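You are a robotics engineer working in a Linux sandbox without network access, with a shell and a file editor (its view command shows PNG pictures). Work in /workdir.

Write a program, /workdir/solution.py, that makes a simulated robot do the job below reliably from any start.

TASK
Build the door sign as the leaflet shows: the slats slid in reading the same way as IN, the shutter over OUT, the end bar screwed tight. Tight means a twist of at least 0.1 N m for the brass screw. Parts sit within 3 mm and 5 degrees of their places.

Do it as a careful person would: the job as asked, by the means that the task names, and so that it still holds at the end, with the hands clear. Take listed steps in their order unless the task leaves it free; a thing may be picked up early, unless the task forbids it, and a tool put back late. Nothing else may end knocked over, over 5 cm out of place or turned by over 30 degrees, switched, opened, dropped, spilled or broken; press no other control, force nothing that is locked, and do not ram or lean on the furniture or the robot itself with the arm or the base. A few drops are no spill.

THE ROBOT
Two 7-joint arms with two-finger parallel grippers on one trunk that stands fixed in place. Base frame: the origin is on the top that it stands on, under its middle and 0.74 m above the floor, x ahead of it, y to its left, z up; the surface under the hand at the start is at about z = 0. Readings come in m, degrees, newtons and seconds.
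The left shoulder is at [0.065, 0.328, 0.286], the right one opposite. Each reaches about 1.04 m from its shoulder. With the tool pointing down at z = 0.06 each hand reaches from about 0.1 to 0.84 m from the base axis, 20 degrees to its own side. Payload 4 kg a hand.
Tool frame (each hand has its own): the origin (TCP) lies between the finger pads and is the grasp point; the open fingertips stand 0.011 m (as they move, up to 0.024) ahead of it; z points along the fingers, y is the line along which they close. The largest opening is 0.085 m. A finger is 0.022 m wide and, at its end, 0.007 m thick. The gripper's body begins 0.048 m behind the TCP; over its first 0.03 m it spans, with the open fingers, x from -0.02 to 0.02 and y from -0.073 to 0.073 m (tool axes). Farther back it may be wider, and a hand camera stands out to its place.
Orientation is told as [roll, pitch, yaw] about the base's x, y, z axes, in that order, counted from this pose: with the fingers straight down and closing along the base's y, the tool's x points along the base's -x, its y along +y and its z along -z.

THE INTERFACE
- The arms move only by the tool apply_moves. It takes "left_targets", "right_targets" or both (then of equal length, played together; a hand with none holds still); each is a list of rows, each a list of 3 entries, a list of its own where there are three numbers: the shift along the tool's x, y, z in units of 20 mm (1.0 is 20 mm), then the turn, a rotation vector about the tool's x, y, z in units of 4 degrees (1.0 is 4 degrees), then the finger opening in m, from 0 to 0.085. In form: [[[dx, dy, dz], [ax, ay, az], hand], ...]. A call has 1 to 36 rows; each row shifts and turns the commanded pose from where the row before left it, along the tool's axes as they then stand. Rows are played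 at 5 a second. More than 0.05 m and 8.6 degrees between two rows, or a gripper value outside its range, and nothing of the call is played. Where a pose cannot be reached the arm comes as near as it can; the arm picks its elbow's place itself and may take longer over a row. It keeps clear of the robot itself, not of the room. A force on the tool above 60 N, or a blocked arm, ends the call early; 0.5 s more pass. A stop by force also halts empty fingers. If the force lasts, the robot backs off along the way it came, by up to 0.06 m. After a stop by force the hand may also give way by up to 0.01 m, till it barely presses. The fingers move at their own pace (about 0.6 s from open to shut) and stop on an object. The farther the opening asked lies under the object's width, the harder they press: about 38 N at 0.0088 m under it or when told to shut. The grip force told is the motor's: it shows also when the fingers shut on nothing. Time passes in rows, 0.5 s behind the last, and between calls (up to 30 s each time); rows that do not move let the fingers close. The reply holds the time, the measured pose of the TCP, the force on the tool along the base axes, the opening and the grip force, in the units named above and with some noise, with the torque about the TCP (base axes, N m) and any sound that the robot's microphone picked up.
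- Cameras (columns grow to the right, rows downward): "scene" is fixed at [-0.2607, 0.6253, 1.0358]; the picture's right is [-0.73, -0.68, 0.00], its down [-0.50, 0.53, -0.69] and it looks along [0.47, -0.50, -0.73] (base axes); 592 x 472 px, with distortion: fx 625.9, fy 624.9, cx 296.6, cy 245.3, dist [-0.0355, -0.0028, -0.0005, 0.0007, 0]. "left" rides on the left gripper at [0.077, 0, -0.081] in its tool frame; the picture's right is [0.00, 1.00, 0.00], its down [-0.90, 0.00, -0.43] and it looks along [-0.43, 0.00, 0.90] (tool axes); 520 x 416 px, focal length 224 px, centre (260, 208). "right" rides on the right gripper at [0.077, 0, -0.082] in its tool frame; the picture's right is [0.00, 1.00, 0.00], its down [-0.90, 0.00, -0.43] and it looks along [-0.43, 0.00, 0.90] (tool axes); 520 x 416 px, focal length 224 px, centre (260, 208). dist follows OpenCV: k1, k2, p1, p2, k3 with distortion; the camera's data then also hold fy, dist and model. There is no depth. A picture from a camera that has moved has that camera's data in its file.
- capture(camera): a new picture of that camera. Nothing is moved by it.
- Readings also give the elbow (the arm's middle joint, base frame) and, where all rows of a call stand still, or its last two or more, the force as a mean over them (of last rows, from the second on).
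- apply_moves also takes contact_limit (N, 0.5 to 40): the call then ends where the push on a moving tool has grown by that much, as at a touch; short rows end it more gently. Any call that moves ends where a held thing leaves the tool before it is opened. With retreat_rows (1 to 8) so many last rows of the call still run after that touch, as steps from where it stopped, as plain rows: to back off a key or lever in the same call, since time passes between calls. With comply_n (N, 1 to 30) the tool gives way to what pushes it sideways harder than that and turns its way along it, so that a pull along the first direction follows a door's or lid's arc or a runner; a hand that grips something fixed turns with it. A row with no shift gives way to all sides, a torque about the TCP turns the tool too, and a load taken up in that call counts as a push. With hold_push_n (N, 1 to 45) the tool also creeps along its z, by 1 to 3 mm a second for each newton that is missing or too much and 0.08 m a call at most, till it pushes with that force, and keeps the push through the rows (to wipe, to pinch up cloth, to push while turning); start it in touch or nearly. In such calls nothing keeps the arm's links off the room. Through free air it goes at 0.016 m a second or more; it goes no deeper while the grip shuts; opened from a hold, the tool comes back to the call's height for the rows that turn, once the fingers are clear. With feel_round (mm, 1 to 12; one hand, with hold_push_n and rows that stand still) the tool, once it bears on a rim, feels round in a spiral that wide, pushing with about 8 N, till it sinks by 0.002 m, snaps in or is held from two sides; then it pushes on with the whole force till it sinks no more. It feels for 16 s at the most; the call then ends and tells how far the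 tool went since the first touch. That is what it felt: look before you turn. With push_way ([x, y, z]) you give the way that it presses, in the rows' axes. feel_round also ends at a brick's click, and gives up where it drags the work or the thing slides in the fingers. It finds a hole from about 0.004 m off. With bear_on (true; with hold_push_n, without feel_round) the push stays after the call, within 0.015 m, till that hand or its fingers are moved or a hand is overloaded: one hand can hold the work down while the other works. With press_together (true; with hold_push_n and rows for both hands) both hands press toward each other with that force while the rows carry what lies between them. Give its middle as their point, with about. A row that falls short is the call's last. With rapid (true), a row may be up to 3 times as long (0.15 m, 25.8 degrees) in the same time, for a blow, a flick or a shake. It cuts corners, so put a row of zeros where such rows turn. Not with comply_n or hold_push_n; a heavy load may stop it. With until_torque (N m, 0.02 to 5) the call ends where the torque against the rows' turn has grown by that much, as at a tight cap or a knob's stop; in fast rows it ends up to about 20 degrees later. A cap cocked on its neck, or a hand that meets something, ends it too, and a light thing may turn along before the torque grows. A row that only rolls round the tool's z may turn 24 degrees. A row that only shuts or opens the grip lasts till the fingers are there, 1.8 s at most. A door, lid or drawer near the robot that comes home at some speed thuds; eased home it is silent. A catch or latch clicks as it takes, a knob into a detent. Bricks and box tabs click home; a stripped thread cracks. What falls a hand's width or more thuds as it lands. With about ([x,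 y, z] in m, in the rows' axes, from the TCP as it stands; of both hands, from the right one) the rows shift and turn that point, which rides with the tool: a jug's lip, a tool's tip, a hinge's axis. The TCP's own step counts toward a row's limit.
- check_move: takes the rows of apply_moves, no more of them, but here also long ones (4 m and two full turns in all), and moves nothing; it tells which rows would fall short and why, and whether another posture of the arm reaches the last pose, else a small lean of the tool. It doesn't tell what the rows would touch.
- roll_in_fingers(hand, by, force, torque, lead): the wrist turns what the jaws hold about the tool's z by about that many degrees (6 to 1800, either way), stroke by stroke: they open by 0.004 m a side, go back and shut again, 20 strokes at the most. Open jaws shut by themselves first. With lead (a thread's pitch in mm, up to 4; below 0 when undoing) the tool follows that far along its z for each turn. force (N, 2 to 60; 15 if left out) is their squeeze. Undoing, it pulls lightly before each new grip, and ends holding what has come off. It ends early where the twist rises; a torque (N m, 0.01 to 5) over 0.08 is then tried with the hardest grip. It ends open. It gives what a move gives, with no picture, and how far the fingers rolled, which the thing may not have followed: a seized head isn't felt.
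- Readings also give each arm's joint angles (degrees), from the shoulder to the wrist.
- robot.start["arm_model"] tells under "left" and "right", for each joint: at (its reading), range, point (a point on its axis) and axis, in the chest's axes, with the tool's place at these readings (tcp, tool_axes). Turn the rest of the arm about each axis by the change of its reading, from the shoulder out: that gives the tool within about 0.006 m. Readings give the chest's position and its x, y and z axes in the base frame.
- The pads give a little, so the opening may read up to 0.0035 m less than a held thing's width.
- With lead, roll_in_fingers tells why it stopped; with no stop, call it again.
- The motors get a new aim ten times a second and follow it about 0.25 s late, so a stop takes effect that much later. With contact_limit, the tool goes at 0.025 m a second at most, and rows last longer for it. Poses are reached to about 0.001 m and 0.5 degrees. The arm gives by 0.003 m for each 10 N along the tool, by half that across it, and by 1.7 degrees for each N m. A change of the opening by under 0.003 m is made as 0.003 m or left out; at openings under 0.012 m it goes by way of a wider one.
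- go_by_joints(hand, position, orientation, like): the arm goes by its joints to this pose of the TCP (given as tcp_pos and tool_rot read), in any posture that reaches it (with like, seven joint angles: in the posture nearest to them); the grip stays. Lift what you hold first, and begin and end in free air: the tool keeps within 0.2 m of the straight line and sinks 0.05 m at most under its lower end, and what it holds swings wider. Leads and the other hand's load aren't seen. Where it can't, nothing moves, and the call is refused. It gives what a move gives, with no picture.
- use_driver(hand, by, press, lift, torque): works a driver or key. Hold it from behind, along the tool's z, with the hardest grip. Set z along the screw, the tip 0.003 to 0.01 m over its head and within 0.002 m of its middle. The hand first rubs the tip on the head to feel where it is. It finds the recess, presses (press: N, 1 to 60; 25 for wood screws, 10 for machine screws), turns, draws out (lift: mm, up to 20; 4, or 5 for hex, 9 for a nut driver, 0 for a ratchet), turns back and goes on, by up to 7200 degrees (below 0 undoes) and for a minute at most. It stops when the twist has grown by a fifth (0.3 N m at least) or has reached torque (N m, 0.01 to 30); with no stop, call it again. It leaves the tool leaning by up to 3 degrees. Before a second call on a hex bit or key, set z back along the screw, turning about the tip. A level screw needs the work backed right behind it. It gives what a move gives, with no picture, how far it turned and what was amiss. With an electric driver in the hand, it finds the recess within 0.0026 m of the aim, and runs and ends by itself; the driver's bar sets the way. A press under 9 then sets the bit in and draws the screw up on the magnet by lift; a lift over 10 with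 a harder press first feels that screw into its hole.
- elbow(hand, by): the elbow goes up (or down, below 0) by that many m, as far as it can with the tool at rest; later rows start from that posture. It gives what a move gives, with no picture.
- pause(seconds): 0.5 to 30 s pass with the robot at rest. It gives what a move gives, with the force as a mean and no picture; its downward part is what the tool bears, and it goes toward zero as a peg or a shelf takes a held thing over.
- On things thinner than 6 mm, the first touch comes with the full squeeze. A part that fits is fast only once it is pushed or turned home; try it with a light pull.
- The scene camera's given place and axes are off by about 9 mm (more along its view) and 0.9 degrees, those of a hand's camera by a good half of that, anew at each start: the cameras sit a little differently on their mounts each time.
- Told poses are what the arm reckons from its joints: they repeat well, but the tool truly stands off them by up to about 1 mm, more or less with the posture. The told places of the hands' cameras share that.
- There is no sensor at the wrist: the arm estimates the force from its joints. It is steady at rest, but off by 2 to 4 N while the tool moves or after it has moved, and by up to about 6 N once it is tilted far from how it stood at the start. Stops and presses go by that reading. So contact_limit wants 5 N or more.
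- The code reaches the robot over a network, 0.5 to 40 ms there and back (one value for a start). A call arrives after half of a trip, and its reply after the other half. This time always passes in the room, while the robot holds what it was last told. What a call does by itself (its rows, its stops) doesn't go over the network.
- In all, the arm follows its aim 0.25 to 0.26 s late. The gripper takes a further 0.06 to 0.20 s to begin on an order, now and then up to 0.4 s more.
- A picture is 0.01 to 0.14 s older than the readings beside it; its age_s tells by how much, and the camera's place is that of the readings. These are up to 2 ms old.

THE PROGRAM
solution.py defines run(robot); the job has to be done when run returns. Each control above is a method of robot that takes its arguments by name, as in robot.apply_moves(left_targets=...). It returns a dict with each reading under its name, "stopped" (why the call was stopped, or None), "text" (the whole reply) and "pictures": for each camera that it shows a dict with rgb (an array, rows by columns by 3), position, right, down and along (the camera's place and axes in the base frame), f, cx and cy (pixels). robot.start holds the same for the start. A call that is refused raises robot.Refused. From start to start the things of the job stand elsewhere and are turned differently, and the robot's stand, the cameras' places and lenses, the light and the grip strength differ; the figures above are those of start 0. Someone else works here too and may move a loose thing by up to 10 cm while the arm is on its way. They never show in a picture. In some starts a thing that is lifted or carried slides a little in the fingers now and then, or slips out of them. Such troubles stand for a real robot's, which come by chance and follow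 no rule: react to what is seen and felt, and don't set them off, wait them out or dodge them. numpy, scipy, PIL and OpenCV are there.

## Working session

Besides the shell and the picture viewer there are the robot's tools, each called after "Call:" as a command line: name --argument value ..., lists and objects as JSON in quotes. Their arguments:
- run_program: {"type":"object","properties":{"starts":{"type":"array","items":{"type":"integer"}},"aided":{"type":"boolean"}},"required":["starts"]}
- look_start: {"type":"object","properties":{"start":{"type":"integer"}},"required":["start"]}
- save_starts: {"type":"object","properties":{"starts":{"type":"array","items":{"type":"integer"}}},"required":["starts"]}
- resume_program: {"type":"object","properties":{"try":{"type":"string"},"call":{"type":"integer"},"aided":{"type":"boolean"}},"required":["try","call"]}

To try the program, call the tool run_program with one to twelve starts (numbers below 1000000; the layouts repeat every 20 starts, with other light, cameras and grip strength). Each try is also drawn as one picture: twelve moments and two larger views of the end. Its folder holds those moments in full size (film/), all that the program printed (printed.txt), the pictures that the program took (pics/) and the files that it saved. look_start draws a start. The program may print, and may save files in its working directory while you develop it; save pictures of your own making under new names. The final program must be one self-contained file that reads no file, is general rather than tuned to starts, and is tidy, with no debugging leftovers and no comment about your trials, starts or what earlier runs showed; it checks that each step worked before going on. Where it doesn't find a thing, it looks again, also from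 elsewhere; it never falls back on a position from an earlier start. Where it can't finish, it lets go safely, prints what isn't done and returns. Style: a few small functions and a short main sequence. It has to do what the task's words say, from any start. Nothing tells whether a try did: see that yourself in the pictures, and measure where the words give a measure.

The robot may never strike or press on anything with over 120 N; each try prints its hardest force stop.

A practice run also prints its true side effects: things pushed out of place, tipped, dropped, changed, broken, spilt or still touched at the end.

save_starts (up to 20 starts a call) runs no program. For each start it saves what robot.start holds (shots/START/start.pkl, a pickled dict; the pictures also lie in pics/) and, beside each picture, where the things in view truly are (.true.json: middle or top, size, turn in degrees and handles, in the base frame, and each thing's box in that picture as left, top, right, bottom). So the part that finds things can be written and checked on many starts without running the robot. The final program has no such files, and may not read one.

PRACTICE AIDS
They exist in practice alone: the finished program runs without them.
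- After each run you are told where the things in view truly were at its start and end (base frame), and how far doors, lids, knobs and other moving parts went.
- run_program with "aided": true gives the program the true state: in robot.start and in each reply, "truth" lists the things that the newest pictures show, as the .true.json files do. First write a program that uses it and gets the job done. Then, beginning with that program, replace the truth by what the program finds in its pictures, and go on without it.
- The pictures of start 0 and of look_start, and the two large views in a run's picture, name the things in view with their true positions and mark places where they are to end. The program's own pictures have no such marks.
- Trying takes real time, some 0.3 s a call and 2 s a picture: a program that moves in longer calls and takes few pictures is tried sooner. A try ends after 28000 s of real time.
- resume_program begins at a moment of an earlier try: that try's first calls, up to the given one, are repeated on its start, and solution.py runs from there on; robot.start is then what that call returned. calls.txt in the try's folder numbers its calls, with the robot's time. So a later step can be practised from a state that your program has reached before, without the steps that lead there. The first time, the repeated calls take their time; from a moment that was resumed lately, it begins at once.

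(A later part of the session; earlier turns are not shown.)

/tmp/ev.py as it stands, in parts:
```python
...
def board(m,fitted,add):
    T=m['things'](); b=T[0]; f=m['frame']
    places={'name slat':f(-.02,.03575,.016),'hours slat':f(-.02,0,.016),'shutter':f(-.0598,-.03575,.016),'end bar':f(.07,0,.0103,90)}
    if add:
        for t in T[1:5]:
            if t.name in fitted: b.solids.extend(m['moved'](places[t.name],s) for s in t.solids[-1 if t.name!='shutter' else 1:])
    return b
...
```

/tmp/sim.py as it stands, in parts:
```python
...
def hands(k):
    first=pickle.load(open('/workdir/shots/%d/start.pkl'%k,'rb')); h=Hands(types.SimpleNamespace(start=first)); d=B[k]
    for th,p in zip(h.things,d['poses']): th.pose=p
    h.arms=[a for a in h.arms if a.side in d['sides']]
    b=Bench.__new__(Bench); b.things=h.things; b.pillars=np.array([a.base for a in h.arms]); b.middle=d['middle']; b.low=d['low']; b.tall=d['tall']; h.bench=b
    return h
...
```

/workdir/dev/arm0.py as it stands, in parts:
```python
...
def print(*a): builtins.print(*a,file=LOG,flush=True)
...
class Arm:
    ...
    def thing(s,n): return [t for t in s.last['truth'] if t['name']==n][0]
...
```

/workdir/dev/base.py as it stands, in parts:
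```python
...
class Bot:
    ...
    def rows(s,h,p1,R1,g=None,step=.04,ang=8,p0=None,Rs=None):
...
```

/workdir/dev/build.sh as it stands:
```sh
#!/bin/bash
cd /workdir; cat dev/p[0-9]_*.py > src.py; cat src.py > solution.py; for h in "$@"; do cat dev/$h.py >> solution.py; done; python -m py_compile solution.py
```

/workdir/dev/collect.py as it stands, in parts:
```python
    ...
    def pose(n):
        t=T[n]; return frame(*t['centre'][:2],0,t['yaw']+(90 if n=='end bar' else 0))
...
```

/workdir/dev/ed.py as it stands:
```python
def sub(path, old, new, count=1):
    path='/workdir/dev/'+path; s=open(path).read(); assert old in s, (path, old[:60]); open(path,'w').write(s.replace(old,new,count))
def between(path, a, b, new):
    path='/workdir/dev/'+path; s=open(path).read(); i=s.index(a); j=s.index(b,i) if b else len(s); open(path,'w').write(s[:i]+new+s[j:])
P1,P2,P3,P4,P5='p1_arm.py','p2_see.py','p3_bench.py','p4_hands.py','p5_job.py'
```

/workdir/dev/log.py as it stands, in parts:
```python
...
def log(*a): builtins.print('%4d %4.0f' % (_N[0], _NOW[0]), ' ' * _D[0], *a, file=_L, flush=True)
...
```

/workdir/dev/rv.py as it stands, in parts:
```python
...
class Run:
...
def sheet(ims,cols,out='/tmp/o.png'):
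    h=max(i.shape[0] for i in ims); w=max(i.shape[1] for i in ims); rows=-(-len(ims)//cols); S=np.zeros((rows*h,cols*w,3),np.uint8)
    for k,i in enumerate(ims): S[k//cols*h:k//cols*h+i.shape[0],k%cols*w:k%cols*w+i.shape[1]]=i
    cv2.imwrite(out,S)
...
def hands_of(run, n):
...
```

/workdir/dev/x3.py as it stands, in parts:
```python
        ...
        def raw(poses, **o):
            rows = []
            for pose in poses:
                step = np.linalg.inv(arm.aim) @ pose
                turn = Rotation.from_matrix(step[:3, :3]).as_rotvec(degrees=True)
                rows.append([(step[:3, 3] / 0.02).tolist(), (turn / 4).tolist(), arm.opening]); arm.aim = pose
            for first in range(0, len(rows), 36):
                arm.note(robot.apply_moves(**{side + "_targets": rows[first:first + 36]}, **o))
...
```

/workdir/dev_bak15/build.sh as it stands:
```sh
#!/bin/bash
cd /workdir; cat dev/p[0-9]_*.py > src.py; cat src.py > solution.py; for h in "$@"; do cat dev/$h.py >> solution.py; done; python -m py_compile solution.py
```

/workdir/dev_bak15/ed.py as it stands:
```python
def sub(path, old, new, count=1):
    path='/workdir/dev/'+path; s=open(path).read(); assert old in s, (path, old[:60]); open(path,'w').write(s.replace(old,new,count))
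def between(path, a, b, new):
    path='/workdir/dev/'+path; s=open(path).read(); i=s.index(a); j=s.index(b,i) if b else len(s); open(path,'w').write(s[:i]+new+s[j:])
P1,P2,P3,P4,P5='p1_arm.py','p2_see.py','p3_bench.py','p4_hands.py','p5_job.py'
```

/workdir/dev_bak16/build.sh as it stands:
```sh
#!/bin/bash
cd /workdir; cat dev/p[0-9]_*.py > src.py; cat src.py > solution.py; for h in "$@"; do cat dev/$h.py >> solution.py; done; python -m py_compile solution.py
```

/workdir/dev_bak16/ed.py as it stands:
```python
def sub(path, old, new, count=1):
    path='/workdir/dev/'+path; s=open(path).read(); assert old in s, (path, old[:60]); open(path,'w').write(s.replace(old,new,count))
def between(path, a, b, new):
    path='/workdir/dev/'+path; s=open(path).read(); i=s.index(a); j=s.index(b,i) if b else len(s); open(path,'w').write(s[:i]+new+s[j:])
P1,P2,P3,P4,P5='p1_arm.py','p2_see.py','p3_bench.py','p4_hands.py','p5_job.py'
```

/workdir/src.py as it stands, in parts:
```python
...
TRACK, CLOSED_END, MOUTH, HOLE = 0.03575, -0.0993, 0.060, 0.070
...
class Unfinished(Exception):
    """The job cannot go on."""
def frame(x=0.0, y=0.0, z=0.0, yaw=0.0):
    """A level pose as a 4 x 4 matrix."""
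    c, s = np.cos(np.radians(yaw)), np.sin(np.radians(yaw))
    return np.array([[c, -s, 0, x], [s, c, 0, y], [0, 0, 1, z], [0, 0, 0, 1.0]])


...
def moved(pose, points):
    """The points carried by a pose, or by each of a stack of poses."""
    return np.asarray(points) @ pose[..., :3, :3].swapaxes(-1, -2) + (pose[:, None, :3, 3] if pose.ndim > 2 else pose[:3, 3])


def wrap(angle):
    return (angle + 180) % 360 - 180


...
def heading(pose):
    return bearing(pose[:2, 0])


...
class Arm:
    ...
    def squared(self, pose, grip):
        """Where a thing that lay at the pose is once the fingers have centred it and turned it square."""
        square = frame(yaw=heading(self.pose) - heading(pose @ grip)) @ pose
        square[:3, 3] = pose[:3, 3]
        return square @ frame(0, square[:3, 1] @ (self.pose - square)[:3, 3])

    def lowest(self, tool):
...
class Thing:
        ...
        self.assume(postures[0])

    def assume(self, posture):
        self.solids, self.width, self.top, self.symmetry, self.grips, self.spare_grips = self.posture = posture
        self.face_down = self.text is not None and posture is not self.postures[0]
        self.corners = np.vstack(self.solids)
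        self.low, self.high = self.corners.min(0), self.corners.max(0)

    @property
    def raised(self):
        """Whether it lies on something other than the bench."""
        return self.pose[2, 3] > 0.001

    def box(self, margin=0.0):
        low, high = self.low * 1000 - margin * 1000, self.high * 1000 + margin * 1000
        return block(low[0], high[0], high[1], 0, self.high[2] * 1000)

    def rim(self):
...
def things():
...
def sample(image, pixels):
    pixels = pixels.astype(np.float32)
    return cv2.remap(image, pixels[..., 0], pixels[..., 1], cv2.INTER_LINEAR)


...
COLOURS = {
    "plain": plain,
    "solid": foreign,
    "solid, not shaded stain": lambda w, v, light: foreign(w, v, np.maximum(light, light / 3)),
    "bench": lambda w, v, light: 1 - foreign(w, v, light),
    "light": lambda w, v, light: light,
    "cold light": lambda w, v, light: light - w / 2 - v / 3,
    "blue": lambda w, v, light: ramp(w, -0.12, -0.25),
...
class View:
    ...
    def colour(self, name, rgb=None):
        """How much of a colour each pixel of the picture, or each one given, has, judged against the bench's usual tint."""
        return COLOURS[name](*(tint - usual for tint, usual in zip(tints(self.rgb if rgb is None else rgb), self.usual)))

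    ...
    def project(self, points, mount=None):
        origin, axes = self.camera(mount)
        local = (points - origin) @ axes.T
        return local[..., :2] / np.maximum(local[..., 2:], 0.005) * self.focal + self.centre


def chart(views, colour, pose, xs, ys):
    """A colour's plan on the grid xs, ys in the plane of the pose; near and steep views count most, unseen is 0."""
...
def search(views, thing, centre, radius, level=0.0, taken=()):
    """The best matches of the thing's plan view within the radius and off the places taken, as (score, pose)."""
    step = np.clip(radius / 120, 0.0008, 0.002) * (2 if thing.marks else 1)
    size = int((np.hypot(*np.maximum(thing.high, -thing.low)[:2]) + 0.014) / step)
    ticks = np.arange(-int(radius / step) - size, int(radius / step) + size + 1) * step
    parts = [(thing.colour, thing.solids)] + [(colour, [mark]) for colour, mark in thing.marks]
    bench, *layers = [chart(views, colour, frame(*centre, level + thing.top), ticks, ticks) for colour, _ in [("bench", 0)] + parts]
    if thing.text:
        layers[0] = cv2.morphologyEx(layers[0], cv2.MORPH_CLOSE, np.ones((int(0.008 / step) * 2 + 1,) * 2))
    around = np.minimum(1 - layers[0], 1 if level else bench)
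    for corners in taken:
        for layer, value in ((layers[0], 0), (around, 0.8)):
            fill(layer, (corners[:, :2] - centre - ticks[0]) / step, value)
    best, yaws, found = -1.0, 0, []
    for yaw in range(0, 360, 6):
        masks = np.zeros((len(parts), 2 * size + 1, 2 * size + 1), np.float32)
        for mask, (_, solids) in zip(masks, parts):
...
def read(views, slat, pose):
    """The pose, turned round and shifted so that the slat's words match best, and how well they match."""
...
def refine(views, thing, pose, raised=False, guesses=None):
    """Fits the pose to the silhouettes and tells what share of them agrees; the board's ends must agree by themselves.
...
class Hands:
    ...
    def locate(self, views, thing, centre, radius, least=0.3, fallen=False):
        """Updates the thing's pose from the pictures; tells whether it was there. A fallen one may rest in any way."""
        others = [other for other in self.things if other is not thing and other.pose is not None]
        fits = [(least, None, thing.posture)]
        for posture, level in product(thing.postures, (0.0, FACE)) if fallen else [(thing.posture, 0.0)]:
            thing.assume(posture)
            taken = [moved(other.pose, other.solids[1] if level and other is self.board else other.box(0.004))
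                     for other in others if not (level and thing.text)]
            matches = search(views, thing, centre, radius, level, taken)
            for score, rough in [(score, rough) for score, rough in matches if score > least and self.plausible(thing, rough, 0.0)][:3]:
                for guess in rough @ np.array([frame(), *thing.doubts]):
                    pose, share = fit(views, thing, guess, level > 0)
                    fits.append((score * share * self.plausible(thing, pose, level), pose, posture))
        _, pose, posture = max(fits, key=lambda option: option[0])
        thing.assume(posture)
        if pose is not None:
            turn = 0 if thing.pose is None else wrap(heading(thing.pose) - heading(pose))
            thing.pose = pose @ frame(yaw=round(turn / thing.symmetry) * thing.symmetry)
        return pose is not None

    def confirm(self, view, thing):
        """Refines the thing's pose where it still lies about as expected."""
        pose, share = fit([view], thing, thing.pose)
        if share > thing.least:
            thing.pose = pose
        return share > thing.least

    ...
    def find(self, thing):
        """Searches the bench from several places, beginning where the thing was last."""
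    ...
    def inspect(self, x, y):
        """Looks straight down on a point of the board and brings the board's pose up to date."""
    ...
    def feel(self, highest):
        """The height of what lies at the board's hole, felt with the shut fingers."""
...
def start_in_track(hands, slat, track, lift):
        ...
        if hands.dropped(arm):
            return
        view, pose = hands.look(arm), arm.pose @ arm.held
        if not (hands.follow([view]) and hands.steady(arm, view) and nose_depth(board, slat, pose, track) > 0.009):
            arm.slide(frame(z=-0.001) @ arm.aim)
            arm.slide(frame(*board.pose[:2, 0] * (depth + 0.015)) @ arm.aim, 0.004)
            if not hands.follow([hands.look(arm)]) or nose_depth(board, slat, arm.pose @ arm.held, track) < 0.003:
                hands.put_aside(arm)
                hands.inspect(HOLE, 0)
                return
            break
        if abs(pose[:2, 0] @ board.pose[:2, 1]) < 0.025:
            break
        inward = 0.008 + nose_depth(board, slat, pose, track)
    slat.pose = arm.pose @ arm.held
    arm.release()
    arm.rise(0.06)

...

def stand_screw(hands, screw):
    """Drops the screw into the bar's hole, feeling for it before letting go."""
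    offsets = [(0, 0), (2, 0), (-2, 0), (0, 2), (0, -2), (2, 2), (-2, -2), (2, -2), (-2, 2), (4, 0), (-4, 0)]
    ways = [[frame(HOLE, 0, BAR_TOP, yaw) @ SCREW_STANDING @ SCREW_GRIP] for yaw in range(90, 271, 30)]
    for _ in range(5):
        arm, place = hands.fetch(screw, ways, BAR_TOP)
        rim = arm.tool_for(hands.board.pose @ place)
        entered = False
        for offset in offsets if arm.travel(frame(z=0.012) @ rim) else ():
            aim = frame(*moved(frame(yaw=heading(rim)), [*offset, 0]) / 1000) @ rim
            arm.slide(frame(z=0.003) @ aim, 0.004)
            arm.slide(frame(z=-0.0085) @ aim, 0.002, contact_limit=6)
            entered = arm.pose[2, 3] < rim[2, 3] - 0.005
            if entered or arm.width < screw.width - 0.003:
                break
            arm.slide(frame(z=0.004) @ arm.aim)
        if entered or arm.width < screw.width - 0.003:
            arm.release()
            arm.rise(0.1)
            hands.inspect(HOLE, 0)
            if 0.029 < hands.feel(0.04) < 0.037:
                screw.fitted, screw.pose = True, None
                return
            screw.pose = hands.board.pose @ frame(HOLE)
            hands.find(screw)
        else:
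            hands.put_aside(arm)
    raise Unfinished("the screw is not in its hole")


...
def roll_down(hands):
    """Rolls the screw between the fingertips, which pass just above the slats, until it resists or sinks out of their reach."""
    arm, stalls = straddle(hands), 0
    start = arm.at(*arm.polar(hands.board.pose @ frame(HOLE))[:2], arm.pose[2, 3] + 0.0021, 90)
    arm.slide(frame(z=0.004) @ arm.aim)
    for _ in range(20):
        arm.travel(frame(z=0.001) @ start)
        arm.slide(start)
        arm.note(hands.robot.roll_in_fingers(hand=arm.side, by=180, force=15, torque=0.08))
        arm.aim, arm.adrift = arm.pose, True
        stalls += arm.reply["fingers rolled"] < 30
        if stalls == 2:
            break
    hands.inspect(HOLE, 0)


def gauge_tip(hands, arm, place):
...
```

View /tmp/o.png

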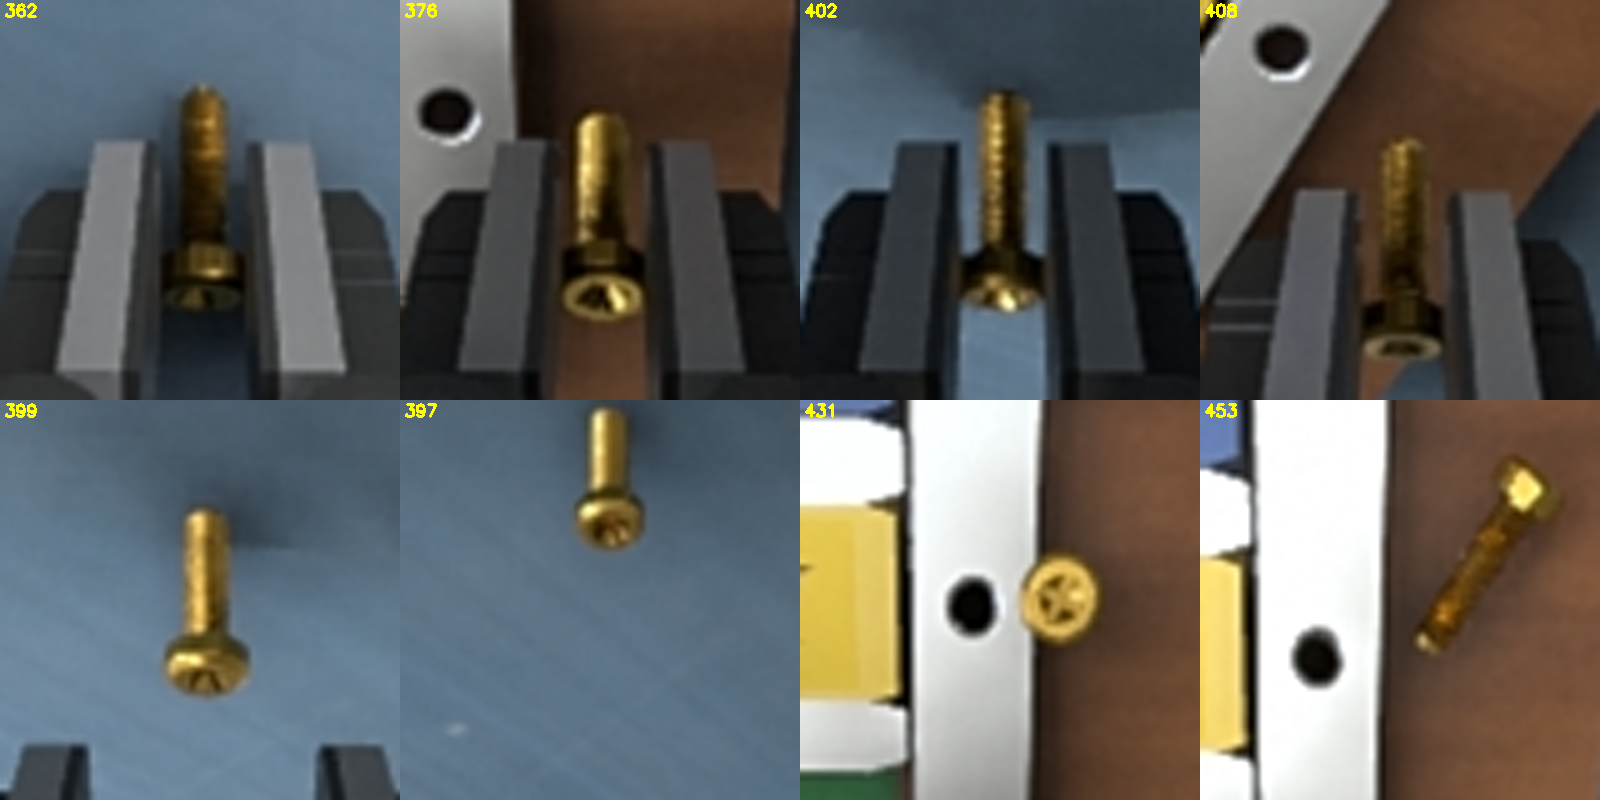

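```bash
cd /workdir; cat > /tmp/t3.py <<'E'
import sys,re; sys.path.insert(0,'/workdir/dev')
from rv import *
np.set_printoptions(precision=2)
ticks=np.arange(-.003,.0031,.001); ims=[]; rows=[]
for d in sorted(glob.glob('/workdir/runs/06[5-9]_*')+glob.glob('/workdir/runs/07*_*')):
    if not os.path.exists(d+'/views.pkl'): continue
    L=open(d+'/log.txt').read().split('\n'); R=None
    for i,l in enumerate(L):
        m=re.search(r'inspect  0.07 0 -> v(\d+)',l)
        nxt=' '.join(L[i+1:i+3])
        if m and 'feel' in nxt:
            try: R=R or Run(os.path.basename(d)); n=int(m.group(1)); v=R[n]
            except Exception as e: continue
            k=R.index[n]
            P=R.V[k+1]['poses']['board'] if k+1<len(R.V) else v.poses['board']
            P=refine([v],things()[0],P)[0]
            f=next((re.search(r'feel -> ([\d.]+)',x) for x in L[i:i+12] if 'feel ->' in x),None)
            c=[chart([v],col,P@frame(HOLE,0,.032),ticks,ticks).mean() for col in ('brass','yellow','wood')]
            rows.append((float(f.group(1)) if f else 0,*c,os.path.basename(d),n))
rows.sort(key=lambda r:r[1])
for g,k in (('bar',lambda h:h<.028),('screw',lambda h:h>=.028)):
    r=[x for x in rows if k(x[0])]; print(g,len(r))
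    for x in (r[-6:] if g=='bar' else r[:8]): print('  %.4f brass %.2f yellow %.2f wood %.2f %s %d'%x)
E
python3 /tmp/t3.py; cat > /tmp/t4.py <<'E'
import sys,re; sys.path.insert(0,'/workdir/dev')
from rv import *
R=Run('072_start187'); v=R[453]
ims=[cv2.resize(v.raw[45:125,235:315,::-1],None,fx=4,fy=4)]
for c in (v.colour('brass'),v.colour('yellow'),v.colour('wood'),np.minimum(v.colour('brass'),1-v.colour('wood'))):
    ims.append(cv2.resize(np.dstack([(c[45:125,235:315]*255).astype(np.uint8)]*3),None,fx=4,fy=4))
sheet(ims,5)
E
python3 /tmp/t4.py
```

```text
bar 50
  0.0256 brass 0.45 yellow 0.00 wood 0.05 070_start172 244
  0.0261 brass 0.45 yellow 0.00 wood 0.03 070_start168 310
  0.0260 brass 0.47 yellow 0.00 wood 0.00 072_start190 280
  0.0260 brass 0.48 yellow 0.00 wood 0.03 069_start124 201
  0.0258 brass 0.48 yellow 0.00 wood 0.02 072_start183 223
  0.0260 brass 0.55 yellow 0.00 wood 0.01 072_start182 297
screw 84
  0.0297 brass 0.37 yellow 0.16 wood 0.06 072_start193 658
  0.0362 brass 0.38 yellow 0.00 wood 0.04 072_start187 431
  0.0302 brass 0.40 yellow 0.23 wood 0.01 070_start160 517
  0.0297 brass 0.40 yellow 0.16 wood 0.06 070_start149 675
  0.0298 brass 0.41 yellow 0.34 wood 0.00 065_start131 474
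  0.0352 brass 0.44 yellow 0.24 wood 0.00 065_start122 491
  0.0349 brass 0.45 yellow 0.24 wood 0.05 070_start149 414
  0.0351 brass 0.45 yellow 0.25 wood 0.02 072_start193 440
```

View /tmp/o.png

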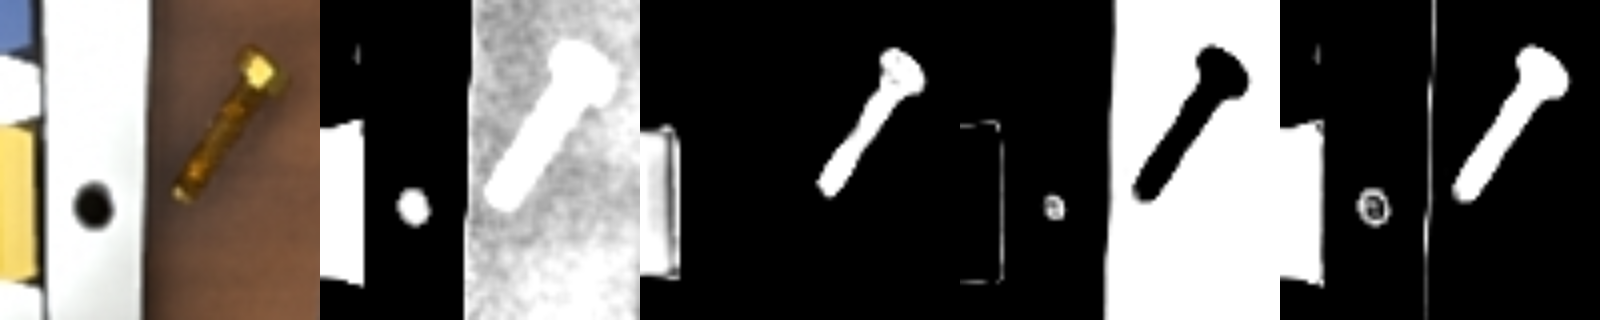

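```bash
cd /workdir; cat > /tmp/t3.py <<'E'
import sys,re; sys.path.insert(0,'/workdir/dev')
from rv import *
np.set_printoptions(precision=2)
COLOURS['verd']=lambda w,v,l:v; COLOURS['warm']=lambda w,v,l:w
ticks=np.arange(-.004,.0041,.001); t2=np.arange(-.012,.0121,.0003); rows=[]
for d in sorted(glob.glob('/workdir/runs/06[0-9]_*')+glob.glob('/workdir/runs/07*_*')):
    if not os.path.exists(d+'/views.pkl'): continue
    L=open(d+'/log.txt').read().split('\n'); R=None
    for i,l in enumerate(L):
        m=re.search(r'inspect  0.07 0 -> v(\d+)',l)
        nxt=' '.join(L[i+1:i+3])
        if m and 'feel' in nxt:
            try: R=R or Run(os.path.basename(d)); n=int(m.group(1)); v=R[n]
            except Exception as e: continue
            k=R.index[n]
            P=R.V[k+1]['poses']['board'] if k+1<len(R.V) else v.poses['board']
            P=refine([v],things()[0],P)[0]
            f=next((re.search(r'feel -> ([\d.]+)',x) for x in L[i:i+12] if 'feel ->' in x),None)
            c=[chart([v],col,P@frame(HOLE,0,.032),ticks,ticks).mean() for col in ('yellow','verd','warm')]
            g=moved(P@frame(HOLE,0,.032),np.stack([*np.meshgrid(t2,t2),np.zeros((len(t2),len(t2)))],-1))
            rows.append((float(f.group(1)) if f else 0,*c,os.path.basename(d),n,sample(v.raw,v.project(g))[...,::-1]))
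pickle.dump(rows,open('/tmp/heads.pkl','wb'))
for j in (1,2,3):
  rows.sort(key=lambda r:r[j]); print('by',j)
  for g,k in (('bar',lambda h:h<.028),('screw',lambda h:h>=.028)):
    r=[x for x in rows if k(x[0])]; print(g,len(r))
    for x in (r[-3:] if g=='bar' else r[:5]): print('  %.4f yellow %.2f verd %.2f warm %.2f %s %d'%x[:6])
rows.sort(key=lambda r:r[1]); r=[x for x in rows if x[0]>=.028]
sheet([cv2.resize(x[6],None,fx=2,fy=2) for x in r[:16]+r[-4:]],10)
E
python3 /tmp/t3.py
```

```text
by 1
bar 64
  0.0259 yellow 0.00 verd -0.02 warm 0.35 072_start198 270
  0.0270 yellow 0.88 verd 0.26 warm 1.17 064_start116 481
  0.0270 yellow 0.89 verd 0.25 warm 1.14 064_start116 585
screw 110
  0.0302 yellow 0.00 verd -0.03 warm 0.33 064_start106 426
  0.0362 yellow 0.00 verd -0.01 warm 0.37 072_start187 431
  0.0297 yellow 0.10 verd 0.10 warm 0.67 072_start193 658
  0.0297 yellow 0.10 verd 0.10 warm 0.66 070_start149 675
  0.0298 yellow 0.11 verd 0.11 warm 0.66 064_start109 520
by 2
bar 64
  0.0258 yellow 0.00 verd 0.00 warm 0.38 072_start187 326
  0.0270 yellow 0.89 verd 0.25 warm 1.14 064_start116 585
  0.0270 yellow 0.88 verd 0.26 warm 1.17 064_start116 481
screw 110
  0.0302 yellow 0.00 verd -0.03 warm 0.33 064_start106 426
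  0.0362 yellow 0.00 verd -0.01 warm 0.37 072_start187 431
  0.0297 yellow 0.10 verd 0.10 warm 0.66 070_start149 675
  0.0297 yellow 0.10 verd 0.10 warm 0.67 072_start193 658
  0.0349 yellow 0.14 verd 0.11 warm 0.68 070_start149 414
by 3
bar 64
  0.0261 yellow 0.00 verd -0.01 warm 0.39 070_start168 310
  0.0270 yellow 0.89 verd 0.25 warm 1.14 064_start116 585
  0.0270 yellow 0.88 verd 0.26 warm 1.17 064_start116 481
screw 110
  0.0302 yellow 0.00 verd -0.03 warm 0.33 064_start106 426
  0.0362 yellow 0.00 verd -0.01 warm 0.37 072_start187 431
  0.0298 yellow 0.21 verd 0.13 warm 0.65 065_start131 474
  0.0297 yellow 0.10 verd 0.10 warm 0.66 070_start149 675
  0.0298 yellow 0.11 verd 0.11 warm 0.66 064_start109 520
```

View /tmp/o.png

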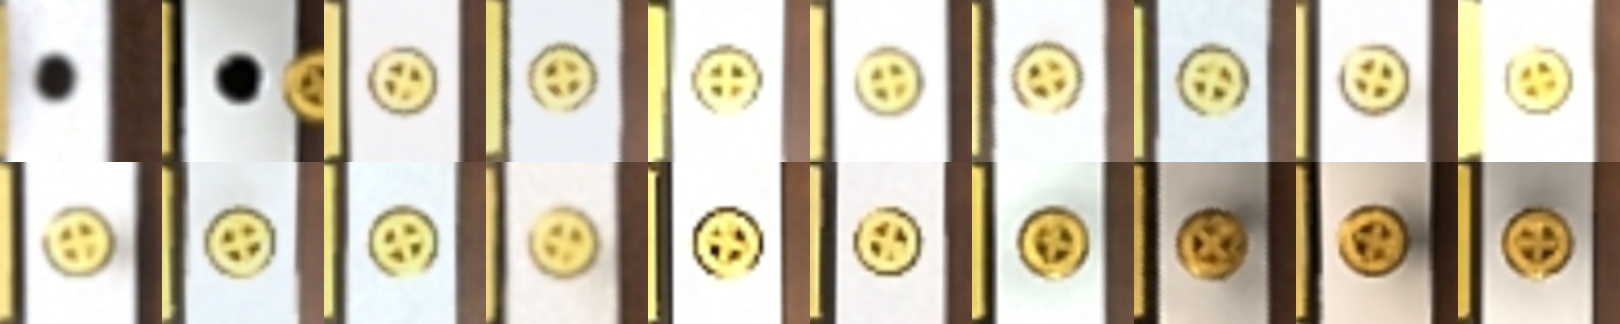

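```bash
cd /workdir; grep -n -B3 -A6 "v481" runs/064_start116/log.txt | cut -c1-170 | head -30; cd dev; cat > e.py <<'E'
from ed import *
sub(P1,'''        return square @ frame(0, square[:3, 1] @ (self.pose - square)[:3, 3])
''','''        closing = self.pose[:2, 1]
        return frame(*closing * (closing @ (self.pose - square @ grip)[:2, 3])) @ square
''')
sub(P2,'''    "light": lambda w, v, light: light,
''','''    "verdant": lambda w, v, light: v,
    "light": lambda w, v, light: light,
''')
sub(P2,'''    if thing.text:
        layers[0] = cv2.morphologyEx(''','''    if level:
        layers[0] = np.minimum(layers[0], 1 - chart(views, "wood", frame(*centre, level + thing.top), ticks, ticks))
    if thing.text:
        layers[0] = cv2.morphologyEx(''')
sub(P5,'''def stand_screw(hands, screw):''','''def sees_head(hands):
    """Whether the brass head shows where the bar's hole is."""
    view, ticks = hands.inspect(HOLE, 0), np.arange(-0.004, 0.0041, 0.001)
    return chart([view], "verdant", hands.board.pose @ frame(HOLE, 0, 0.032), ticks, ticks).mean() > 0.04


def stand_screw(hands, screw):''')
sub(P5,'''            hands.inspect(HOLE, 0)
            if 0.029 < hands.feel(0.04) < 0.037:''','''            if sees_head(hands) and 0.029 < hands.feel(0.04) < 0.037:''')
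sub(P5,'''        if stalls == 2:
            break
    hands.inspect(HOLE, 0)
''','''        if stalls == 2:
            break
    if not sees_head(hands):
        raise Unfinished("the screw has left its hole")
''')
sub(P5,'''        hands.inspect(HOLE, 0)
        if tight and abs(hands.feel(0.037) - 0.03) < 0.0015:''','''        if sees_head(hands) and tight and abs(hands.feel(0.037) - 0.03) < 0.0015:''')
E
python3 e.py; cd ..; dev/build.sh log; cat > /tmp/t2.py <<'E'
import sys; sys.path.insert(0,'/workdir/dev')
from rv import *
R=Run('072_start187')
h=hands_of('072_start187',431); s=h.things[5]; s.home=frame(); s.pose=h.board.pose@frame(HOLE); s.fitted=False
for n in (431,453):
    print(n,h.locate([R[n]],s,(h.board.pose@frame(HOLE))[:2,3],.25,.22,True), np.round((np.linalg.inv(h.board.pose)@s.pose)[:3,3]*1e3,1), s.top, heading(np.linalg.inv(h.board.pose)@s.pose))
E
python3 /tmp/t2.py; cat dev/resume.py dev/resume.json dev/x1.py
```

```text
237- 467  870    carry  L (276.0,-192.1,23.6,179.6 p55)
238- 467  870     route [[0.05, 0.0, 0.0, -0.0, 0.0],False]
239- 472  879    carry -> True 
240: 481  890    follow  [v481] -> True s0.81 (152.7,85.7,0.0,28.6) true(51.5,-0.3,12.0,0.4) tilt0
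241: 481  890   inspect  0.07 0 -> v481 na(-19.9,36.2,22.0,0.0) ho(-19.2,0.4,22.0,0.0) sh(-60.6,-35.0,27.0,-180.0) en(69.8,0.2,18.0,-90.0) sc(69.4,-0.7,17.0,54.0)
242- 481  890   feel  0.037
243- 485  897    touch l [-0.3, -0.2, 5.0] tip 27.0 w0.0
244- 486  898   feel -> 0.02698 
245- 486  898   bring  screwdriver  None
246- 486  898    pick  L screwdriver (-78.6,0.0,23.4,0.0 p55)
247- 492  906     locate  [v492] screwdriver [0.196, -0.191] 0.13 -> True (197.2,-191.1,0.0,178.9) true(0.2,0.9,15.0,1.1) tilt0
431 True [78.8 -1.9 33.9] 0.025 -0.5163118269088279
453 True [96.  18.5 33.8] 0.004 -123.78189330929044


import json as _json, glob as _glob, types as _types
def _restore(robot):
    """Rebuilds the program's state from an earlier logged try."""
    cfg = _json.load(open('/workdir/dev/resume.json'))
    runs = cfg['runs']
    start = int(runs[0].split('start')[1].split('_')[0])
    first = pickle.load(open('/workdir/shots/%d/start.pkl' % (start % 20), 'rb'))
    real = robot.start
    robot.start = {**first, **{k: v for k, v in real.items() if k != 'pictures'}}
    hands = Hands(robot)
    d = '/workdir/runs/' + runs[0]
    V = pickle.load(open(d + '/views.pkl', 'rb'))
    files = [f for f in sorted(_glob.glob(d + '/pics/*.png'), key=lambda f: int(f.split('/')[-1].split('_')[0])) if not f.split('/')[-1].startswith('000_')][-len(V):]
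    past = [v for v in V if v['n'] <= cfg['call']]
    for arm in hands.arms:
        mine = [v for v in past if v['side'] == arm.side]
        arm.mount, arm.lever = mine[-1]['mount'], mine[-1]['lever']
        arm.opening = 0.0 if arm.width < 0.002 else min(arm.width, 0.085)
        arm.parked = arm.polar(arm.pose)[0] < 0.19
    views = []
    k = next(i for i, v in enumerate(V) if v['poses']['screw'] is not None)
    for v, f in zip(V[:k], files):
        j = _json.load(open(f[:-4] + '.json')); j = j.get('camera', j) if isinstance(j.get('camera'), dict) else j
        j['rgb'] = cv2.imread(f)[..., ::-1].copy()
        views.append(View(_types.SimpleNamespace(pose=v['pose'], width=v['width'], mount=V[k]['mount'] * 0, lever=v['lever'], load=None), j))
    T = [v['truth']['cross screwdriver'] for v in past if 'cross screwdriver' in v['truth']][-1]
    for v in V: v['poses'].setdefault('screwdriver', frame(*T['centre'][:2], 0, T['yaw']))
    for t in hands.things: t.pose = V[k]['poses'][t.name]
    hands.bench = Bench(views, hands.things, hands.arms)
    for t in hands.things:
        t.pose = past[-1]['poses'][t.name]
        t.fitted = t.pose is None or t.name in cfg.get('fitted', ())
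        if t.fitted: t.pose = None
    hands.arms = [arm for arm in hands.arms if arm.polar(hands.board.pose)[0] < 0.85]
    _N[0] = cfg['call']
    return hands
def _show(arm, tag=''):
    r = arm.reply
    log(tag, _p(arm.pose), 'tip %.2f' % ((arm.pose[2, 3] - fingertip(arm.width)) * 1e3), 'err', _s((arm.pose - arm.aim)[:3, 3] * 1e3), 'F', r[arm.side + '_ft_force'], 'M', r[arm.side + '_moment'], 'w%.1f' % (arm.width * 1e3), r[arm.side + '_gripper_force'], 'q7', r[arm.side + '_joint angles'][6], (r['stopped'] or '')[:60])
def run(robot):
    for t in robot.start.get('truth') or (): _T[t['name']] = t
    hands = _restore(_Robot(robot))
    try: trial(hands)
    except Exception: log(traceback.format_exc())
    log('END', _inboard())
{"runs":["059_start4"],"call":312,"fitted":["name slat","hours slat","shutter","end bar","screw"]}
def trial(hands):
    driver = hands.things[6]
    tighten(hands, driver)
    put_back(hands, driver)
    hands.withdraw()
```

```bash
cd /workdir; python3 - <<'E'
s=open('dev/resume.py').read()
a=s.index("    T = [v['truth']['cross"); b=s.index("    for t in hands.things: t.pose = V[k]")
open('dev/resume.py','w').write(s[:a]+s[b:])
E
echo '{"runs":["072_start187"],"call":431,"fitted":["name slat","hours slat","shutter","end bar"]}' > dev/resume.json
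cat > dev/x1.py <<'E'
def trial(hands):
    screw = hands.things[5]
    screw.home = screw.pose
    log('sees', sees_head(hands))
    screw.pose = hands.board.pose @ frame(HOLE)
    hands.find(screw)
    stand_screw(hands, screw)
    log('sees', sees_head(hands))
E
dev/build.sh log resume x1
```

```text
(no output)
```

Call:
resume_program --try "072_start187" --call 431 --aided true

```text
start 187: the program ran to its end; ended at 688 s after 63 calls; force stops 0; side effects: none; picture: runs/073_start187/film.png
truly, at the start (base frame, m): door sign board middle [0.194, 0.005, 0.012], turned -113.0 degrees; name slat middle [0.408, 0.035, 0.006], turned -92.0 degrees; hours slat middle [0.355, -0.053, 0.006], turned -90.0 degrees; shutter middle [0.463, -0.299, 0.011], turned -94.0 degrees; end bar middle [0.159, -0.2, 0.008], turned 15.0 degrees; brass screw middle [0.329, -0.178, 0.004], turned 157.0 degrees; leaflet middle [0.582, -0.03, 0.133], turned -90.0 degrees; screw holder middle [0.368, -0.235, 0.009], turned -90.0 degrees; mug middle [0.6, -0.41, 0.048], turned 130.0 degrees; letter c middle [0.391, 0.301, 0.008], turned -104.0 degrees
truly, at the end (base frame, m): door sign board middle [0.2, 0.028, 0.012], turned -69.0 degrees; name slat middle [0.226, 0.06, 0.022], turned -69.0 degrees; hours slat middle [0.192, 0.047, 0.022], turned -69.0 degrees; shutter middle [0.144, 0.071, 0.027], turned 111.0 degrees; end bar middle [0.225, -0.037, 0.018], turned 111.0 degrees; brass screw middle [0.225, -0.037, 0.022], turned -40.0 degrees; screw holder middle [0.368, -0.235, 0.009], turned -90.0 degrees; cross screwdriver middle [0.231, 0.215, 0.015], turned 158.0 degrees; leaflet middle [0.582, -0.03, 0.133], turned -90.0 degrees
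```

```bash
cd /workdir; cut -c1-200 runs/073_start187/log.txt; echo '{"runs":["072_start187"],"call":453,"fitted":["name slat","hours slat","shutter","end bar"]}' > dev/resume.json
```

```text
 433  612   follow  [v433] -> True s0.92 (200.2,27.3,0.0,-68.4) true(-0.7,0.1,12.0,-0.6) tilt0
 433  612  inspect  0.07 0 -> v433 na(-20.6,35.7,22.0,0.0) ho(-20.6,-0.7,22.0,0.0) sh(-60.2,-36.9,27.0,180.0) en(70.6,-0.3,18.0,-90.0) sc(81.7,0.8,29.0,65.0)
 433  612  sees False
 433  612  find  screw
 445  626   follow  [v437,v441,v445] -> True s0.84 (199.8,27.5,0.0,-68.6) true(-0.4,0.4,12.0,-0.4) tilt0
 445  626   locate  [v437,v441,v445] screw [0.226, -0.038] 0.25 0.22 True -> True (230.3,-47.2,14.5,-68.0) true(0.5,-0.4,14.5,64.0) standing tilt0
 445  626  stand_screw  screw
 445  626   bring  screw [7] 0.026
 445  626    shift  screw [800]  -> [0.09819,L,(18.0,0.0,38.2,0.0 p-32),(349.8,-2.5,0.0,-60.0)] 
 445  626    pick  L screw (18.0,0.0,38.2,0.0 p-32)
 449  634     confirm  v449 screw -> True s0.72 (230.0,-45.6,14.5,-62.0) true(2.0,-0.9,14.5,58.0) standing tilt0
 451  635      confirm  v451 screw -> True s0.76 (229.7,-45.3,14.5,-33.6) true(1.8,-1.9,14.5,29.6) standing tilt0
 454  642      confirm  v454 screw -> False s0.40 (229.0,-46.4,14.5,-33.5) true(2.6,-0.0,14.5,29.5) standing tilt1
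 454  642     close_on  L screw (18.0,0.0,38.2,0.0 p-32) -> True w10.8 f42.0
 454  642    pick -> True 
 454  642    lay  L (349.8,-2.5,0.0,-60.0)
 454  642     carry  L (358.9,-18.3,39.0,-60.0 p-32)
 454  642      route [[0.05, 0.0, 0.0, -0.0, 0.0],False]
 457  648     carry -> True 
 462  654   bring -> [L,(70.0,0.0,26.0,120.0)] 
 462  654   bring  screw [7] 0.026
 462  654    pick  L screw (0.0,18.0,38.2,90.0 p-32)
 466  658     locate  [v466] screw [0.35, -0.002] 0.13 -> True (350.1,-4.3,0.0,-60.0) true(0.5,-0.5,13.0,29.0) standing tilt0
 466  658     confirm  v466 screw -> True s0.90 (350.1,-4.3,0.0,-60.7) true(0.6,-0.4,13.0,29.7) standing tilt0
 468  660      confirm  v468 screw -> True s0.81 (349.9,-5.0,0.0,-60.7) true(0.0,0.1,13.0,29.7) standing tilt0
 468  660      NEAR leaflet 11 point 0 (365.7,3.8,38.2,29.3 p-32)
 469  662      NEAR leaflet 11 point 0 (365.7,3.8,38.2,29.3 p-32)
 472  664      confirm  v472 screw -> True s0.55 (349.9,-4.4,0.0,-60.9) true(0.6,-0.2,13.0,29.9) standing tilt2
 472  664     close_on  L screw (0.0,18.0,38.2,90.0 p-32) -> True w10.3 f41.7
 472  664    pick -> True 
 472  664    carry  L (230.9,-57.0,0.0,21.4)
 472  664     NEAR leaflet 14 point 0 (365.7,3.8,66.2,29.3 p-32)
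 475  669    carry -> True 
 476  669    confirm  v476 board -> True s0.94 (199.3,26.4,0.0,-68.4) true(-1.2,1.2,12.0,-0.6) tilt0
 476  669    hole v476 [-0.8, 0.887]
 476  669    steady  L v476 -> True [26.4,25.6][[0.25, 0.51], [-6.0, 0.61], [0.0, 0.39], [-0.25, 0.51], [0.0, 0.71]] true(-1.1,0.2,13.2,23.1 p-14) tilt 32
 476  669   bring -> [L,(70.0,0.0,26.0,-0.0)] 
 486  679    follow  [v486] -> True s0.96 (200.0,27.5,0.0,-68.5) true(-0.4,0.1,12.0,-0.5) tilt0
 486  679   inspect  0.07 0 -> v486 na(-20.6,35.7,22.0,0.0) ho(-20.6,-0.7,22.0,0.0) sh(-60.2,-36.9,27.0,180.0) en(69.6,0.0,18.0,-90.0) sc(69.6,0.0,22.0,29.0)
 486  679   feel  0.04
 489  684    touch l [-0.4, -0.1, 13.1] tip 35.1 w0.0
 490  685   feel -> 0.03508 
 494  688   follow  [v494] -> True s0.96 (200.0,27.3,0.0,-68.5) true(-0.7,0.2,12.0,-0.5) tilt0
 494  688  inspect  0.07 0 -> v494 na(-20.6,35.7,22.0,0.0) ho(-20.6,-0.7,22.0,0.0) sh(-60.2,-36.9,27.0,180.0) en(69.6,0.0,18.0,-90.0) sc(69.6,0.0,22.0,29.0)
 494  688  sees True
 494  688  END na(-20.6,35.7,22.0,0.0) ho(-20.6,-0.7,22.0,0.0) sh(-60.2,-36.9,27.0,180.0) en(69.6,0.0,18.0,-90.0) sc(69.6,0.0,22.0,29.0)
```

Call:
resume_program --try "072_start187" --call 453 --aided true

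```text
start 187: the program ran to its end; ended at 852 s after 163 calls; force stops 0; side effects: none; picture: runs/074_start187/film.png
truly, at the start (base frame, m): door sign board middle [0.194, 0.005, 0.012], turned -113.0 degrees; name slat middle [0.408, 0.035, 0.006], turned -92.0 degrees; hours slat middle [0.355, -0.053, 0.006], turned -90.0 degrees; shutter middle [0.463, -0.299, 0.011], turned -94.0 degrees; end bar middle [0.159, -0.2, 0.008], turned 15.0 degrees; brass screw middle [0.329, -0.178, 0.004], turned 157.0 degrees; leaflet middle [0.582, -0.03, 0.133], turned -90.0 degrees; screw holder middle [0.368, -0.235, 0.009], turned -90.0 degrees; mug middle [0.6, -0.41, 0.048], turned 130.0 degrees; letter c middle [0.391, 0.301, 0.008], turned -104.0 degrees
truly, at the end (base frame, m): door sign board middle [0.2, 0.028, 0.012], turned -69.0 degrees; name slat middle [0.226, 0.06, 0.022], turned -69.0 degrees; hours slat middle [0.192, 0.047, 0.022], turned -69.0 degrees; shutter middle [0.144, 0.071, 0.027], turned 111.0 degrees; end bar middle [0.225, -0.038, 0.018], turned 111.0 degrees; brass screw middle [0.245, -0.054, 0.02], turned 85.0 degrees; name board middle [0.248, 0.58, 0.013], turned -90.0 degrees; cross screwdriver middle [0.231, 0.215, 0.015], turned 158.0 degrees; letter e middle [0.383, 0.38, 0.008], turned -84.0 degrees
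```

```bash
cd /workdir; cut -c1-220 runs/074_start187/log.txt
```

```text
 455  642   follow  [v455] -> True s0.91 (200.1,27.6,0.0,-68.5) true(-0.4,0.1,12.0,-0.5) tilt0
 455  642  inspect  0.07 0 -> v455 na(-20.6,35.7,22.0,0.0) ho(-20.6,-0.7,22.0,0.0) sh(-60.2,-36.9,27.0,180.0) en(70.6,-0.3,18.0,-90.0) sc(92.7,12.6,20.0,154.0)
 455  642  sees False
 455  642  find  screw
 467  655   follow  [v459,v463,v467] -> True s0.82 (199.8,27.5,0.0,-68.5) true(-0.4,0.4,12.0,-0.5) tilt0
 467  655   locate  [v459,v463,v467] screw [0.226, -0.038] 0.25 0.22 False -> False (225.8,-37.5,0.0,-68.5) true(11.4,11.8,20.0,153.5) tilt82
 479  669   follow  [v471,v475,v479] -> True s0.90 (200.0,27.5,0.0,-68.5) true(-0.4,0.2,12.0,-0.5) tilt0
 479  669   locate  [v471,v475,v479] screw [0.226, 0.062] 0.25 0.22 False -> False (225.8,-37.5,0.0,-68.5) true(11.4,11.8,20.0,153.5) tilt82
 492  684   follow  [v484,v488,v492] -> True s0.88 (199.1,27.1,0.0,-68.5) true(-0.5,1.2,12.0,-0.5) tilt0
 492  684   locate  [v484,v488,v492] screw [0.326, -0.038] 0.25 0.22 False -> False (225.8,-37.5,0.0,-68.5) true(11.4,11.8,20.0,153.5) tilt82
 505  700   follow  [v497,v501,v505] -> True s0.91 (200.6,27.8,0.0,-68.7) true(-0.4,-0.5,12.0,-0.3) tilt0
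 505  700   locate  [v497,v501,v505] screw [0.126, -0.038] 0.25 0.22 False -> False (225.8,-37.5,0.0,-68.5) true(11.4,11.8,20.0,153.5) tilt82
 517  715   follow  [v509,v513,v517] -> True s0.84 (198.9,28.4,0.0,-68.4) true(0.8,0.9,12.0,-0.6) tilt0
 517  715   locate  [v509,v513,v517] screw [0.226, -0.138] 0.25 0.22 False -> False (225.8,-37.5,0.0,-68.5) true(11.4,11.8,20.0,153.5) tilt82
 529  730   follow  [v521,v525,v529] -> True s0.86 (199.8,26.7,0.0,-68.5) true(-1.1,0.6,12.0,-0.5) tilt0
 529  730   locate  [v521,v525,v529] screw [0.426, 0.162] 0.25 0.22 False -> False (225.8,-37.5,0.0,-68.5) true(11.4,11.8,20.0,153.5) tilt82
 529  730   route [[-0.05, 0.0, 0.0, -0.0, 0.0],False]
 543  749   follow  [v535,v539,v543] -> True s0.97 (200.3,28.8,0.0,-68.7) true(0.6,-0.6,12.0,-0.3) tilt0
 543  749   locate  [v535,v539,v543] screw [0.026, 0.162] 0.25 0.22 False -> False (225.8,-37.5,0.0,-68.5) true(11.4,11.8,20.0,153.5) tilt82
 566  782   follow  [v558,v562,v566] -> True s0.94 (199.2,28.7,0.0,-68.7) true(0.9,0.5,12.0,-0.3) tilt0
 566  782   locate  [v558,v562,v566] screw [0.426, -0.238] 0.25 0.22 False -> False (225.8,-37.5,0.0,-68.5) true(11.4,11.8,20.0,153.5) tilt82
 580  799   follow  [v572,v576,v580] -> True s0.92 (199.5,28.0,0.0,-68.7) true(0.2,0.5,12.0,-0.3) tilt0
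 580  799   locate  [v572,v576,v580] screw [0.226, 0.262] 0.25 0.22 False -> False (225.8,-37.5,0.0,-68.5) true(11.4,11.8,20.0,153.5) tilt82
 594  817   follow  [v586,v590,v594] -> True s0.95 (200.3,28.7,0.0,-68.6) true(0.6,-0.5,12.0,-0.4) tilt0
 594  817   locate  [v586,v590,v594] screw [0.226, -0.338] 0.25 0.22 False -> False (225.8,-37.5,0.0,-68.5) true(11.4,11.8,20.0,153.5) tilt82
 594  817   route [[-0.05, 28.0, 0.0, -30.0, 0.0],False]
 601  831   posture right [72, 0, -51, 129, 0, 51, 1]
 605  835   posture right [71, 0, -52, 129, 0, 51, -58]
 609  839   follow  [v601,v605,v609] -> True s0.74 (200.1,28.1,0.0,-68.9) true(0.1,-0.1,12.0,-0.1) tilt0
 609  839   locate  [v601,v605,v609] screw [-0.074, -0.138] 0.25 0.22 False -> False (225.8,-37.5,0.0,-68.5) true(11.4,11.8,20.0,153.5) tilt82
 609  839   posture right [71, 0, -52, 129, 0, 51, -118]
 609  839   route [[-0.05, 0.0, 0.0, -0.0, 0.0],False]
 616  852   follow  [v616] -> False s0.00 (200.1,28.1,0.0,-68.9) true(0.1,-0.1,12.0,-0.1) tilt0
 616  852   locate  [v616] screw [-0.074, -0.438] 0.25 0.22 False -> False (225.8,-37.5,0.0,-68.5) true(11.4,11.8,20.0,153.5) tilt82
 616  852  Traceback (most recent call last):
  File "solution.py", line 1675, in run
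    try: trial(hands)
         ~~~~~^^^^^^^
  File "solution.py", line 1683, in trial
    hands.find(screw)
    ~~~~~~~~~~^^^^^^^
  File "solution.py", line 1524, in g
    try: r = f(*a, **k)
             ~^^^^^^^^^
  File "solution.py", line 886, in find
    raise Unfinished("the " + thing.name + " is not to be found")
<run_path>.Unfinished: the screw is not to be found

 616  852  END na(-20.6,35.7,22.0,0.0) ho(-20.6,-0.7,22.0,0.0) sh(-60.2,-36.9,27.0,180.0) en(70.6,-0.3,18.0,-90.0) sc(92.7,12.6,20.0,154.0)
```

```bash
cd /workdir/dev; cat > e.py <<'E'
from ed import *
sub(P2,'''    @property
    def raised(self):''','''    def place(self, pose):
        """Takes on the pose, or the one that looks the same and is nearest to its last."""
        turn = 0 if self.pose is None else wrap(heading(self.pose) - heading(pose))
        self.pose = pose @ frame(yaw=round(turn / self.symmetry) * self.symmetry)

    @property
    def raised(self):''')
sub(P4,'''            turn = 0 if thing.pose is None else wrap(heading(thing.pose) - heading(pose))
            thing.pose = pose @ frame(yaw=round(turn / thing.symmetry) * thing.symmetry)
''','''            thing.place(pose)
''')
sub(P4,'''        if share > thing.least:
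            thing.pose = pose
''','''        if share > thing.least:
            thing.place(pose)
''')
E
python3 e.py; sed -i 's/screw.home = screw.pose$/screw.home, screw.fitted = frame(), False/' x1.py; cd ..; dev/build.sh log resume x1
```

```text
(no output)
```

Call:
resume_program --try "072_start187" --call 453 --aided true

```text
start 187: the program ran to its end; ended at 1429 s after 642 calls; force stops 0; side effects: none; picture: runs/075_start187/film.png
truly, at the start (base frame, m): door sign board middle [0.194, 0.005, 0.012], turned -113.0 degrees; name slat middle [0.408, 0.035, 0.006], turned -92.0 degrees; hours slat middle [0.355, -0.053, 0.006], turned -90.0 degrees; shutter middle [0.463, -0.299, 0.011], turned -94.0 degrees; end bar middle [0.159, -0.2, 0.008], turned 15.0 degrees; brass screw middle [0.329, -0.178, 0.004], turned 157.0 degrees; leaflet middle [0.582, -0.03, 0.133], turned -90.0 degrees; screw holder middle [0.368, -0.235, 0.009], turned -90.0 degrees; mug middle [0.6, -0.41, 0.048], turned 130.0 degrees; letter c middle [0.391, 0.301, 0.008], turned -104.0 degrees
truly, at the end (base frame, m): door sign board middle [0.194, 0.041, 0.012], turned -69.0 degrees; name slat middle [0.22, 0.073, 0.022], turned -69.0 degrees; hours slat middle [0.187, 0.06, 0.022], turned -69.0 degrees; shutter middle [0.139, 0.084, 0.027], turned 111.0 degrees; end bar middle [0.219, -0.024, 0.021], turned 111.0 degrees; brass screw middle [0.224, -0.031, 0.028], turned -1.0 degrees; cross screwdriver middle [0.231, 0.215, 0.015], turned 158.0 degrees; screw holder middle [0.368, -0.235, 0.009], turned -90.0 degrees; name board middle [0.248, 0.58, 0.013], turned -90.0 degrees; leaflet middle [0.582, -0.03, 0.133], turned -90.0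 degrees; letter c middle [0.391, 0.301, 0.008], turned -104.0 degrees; letter i middle [0.391, 0.46, 0.008], turned -110.0 degrees; letter e middle [0.383, 0.38, 0.008], turned -84.0 degrees
```

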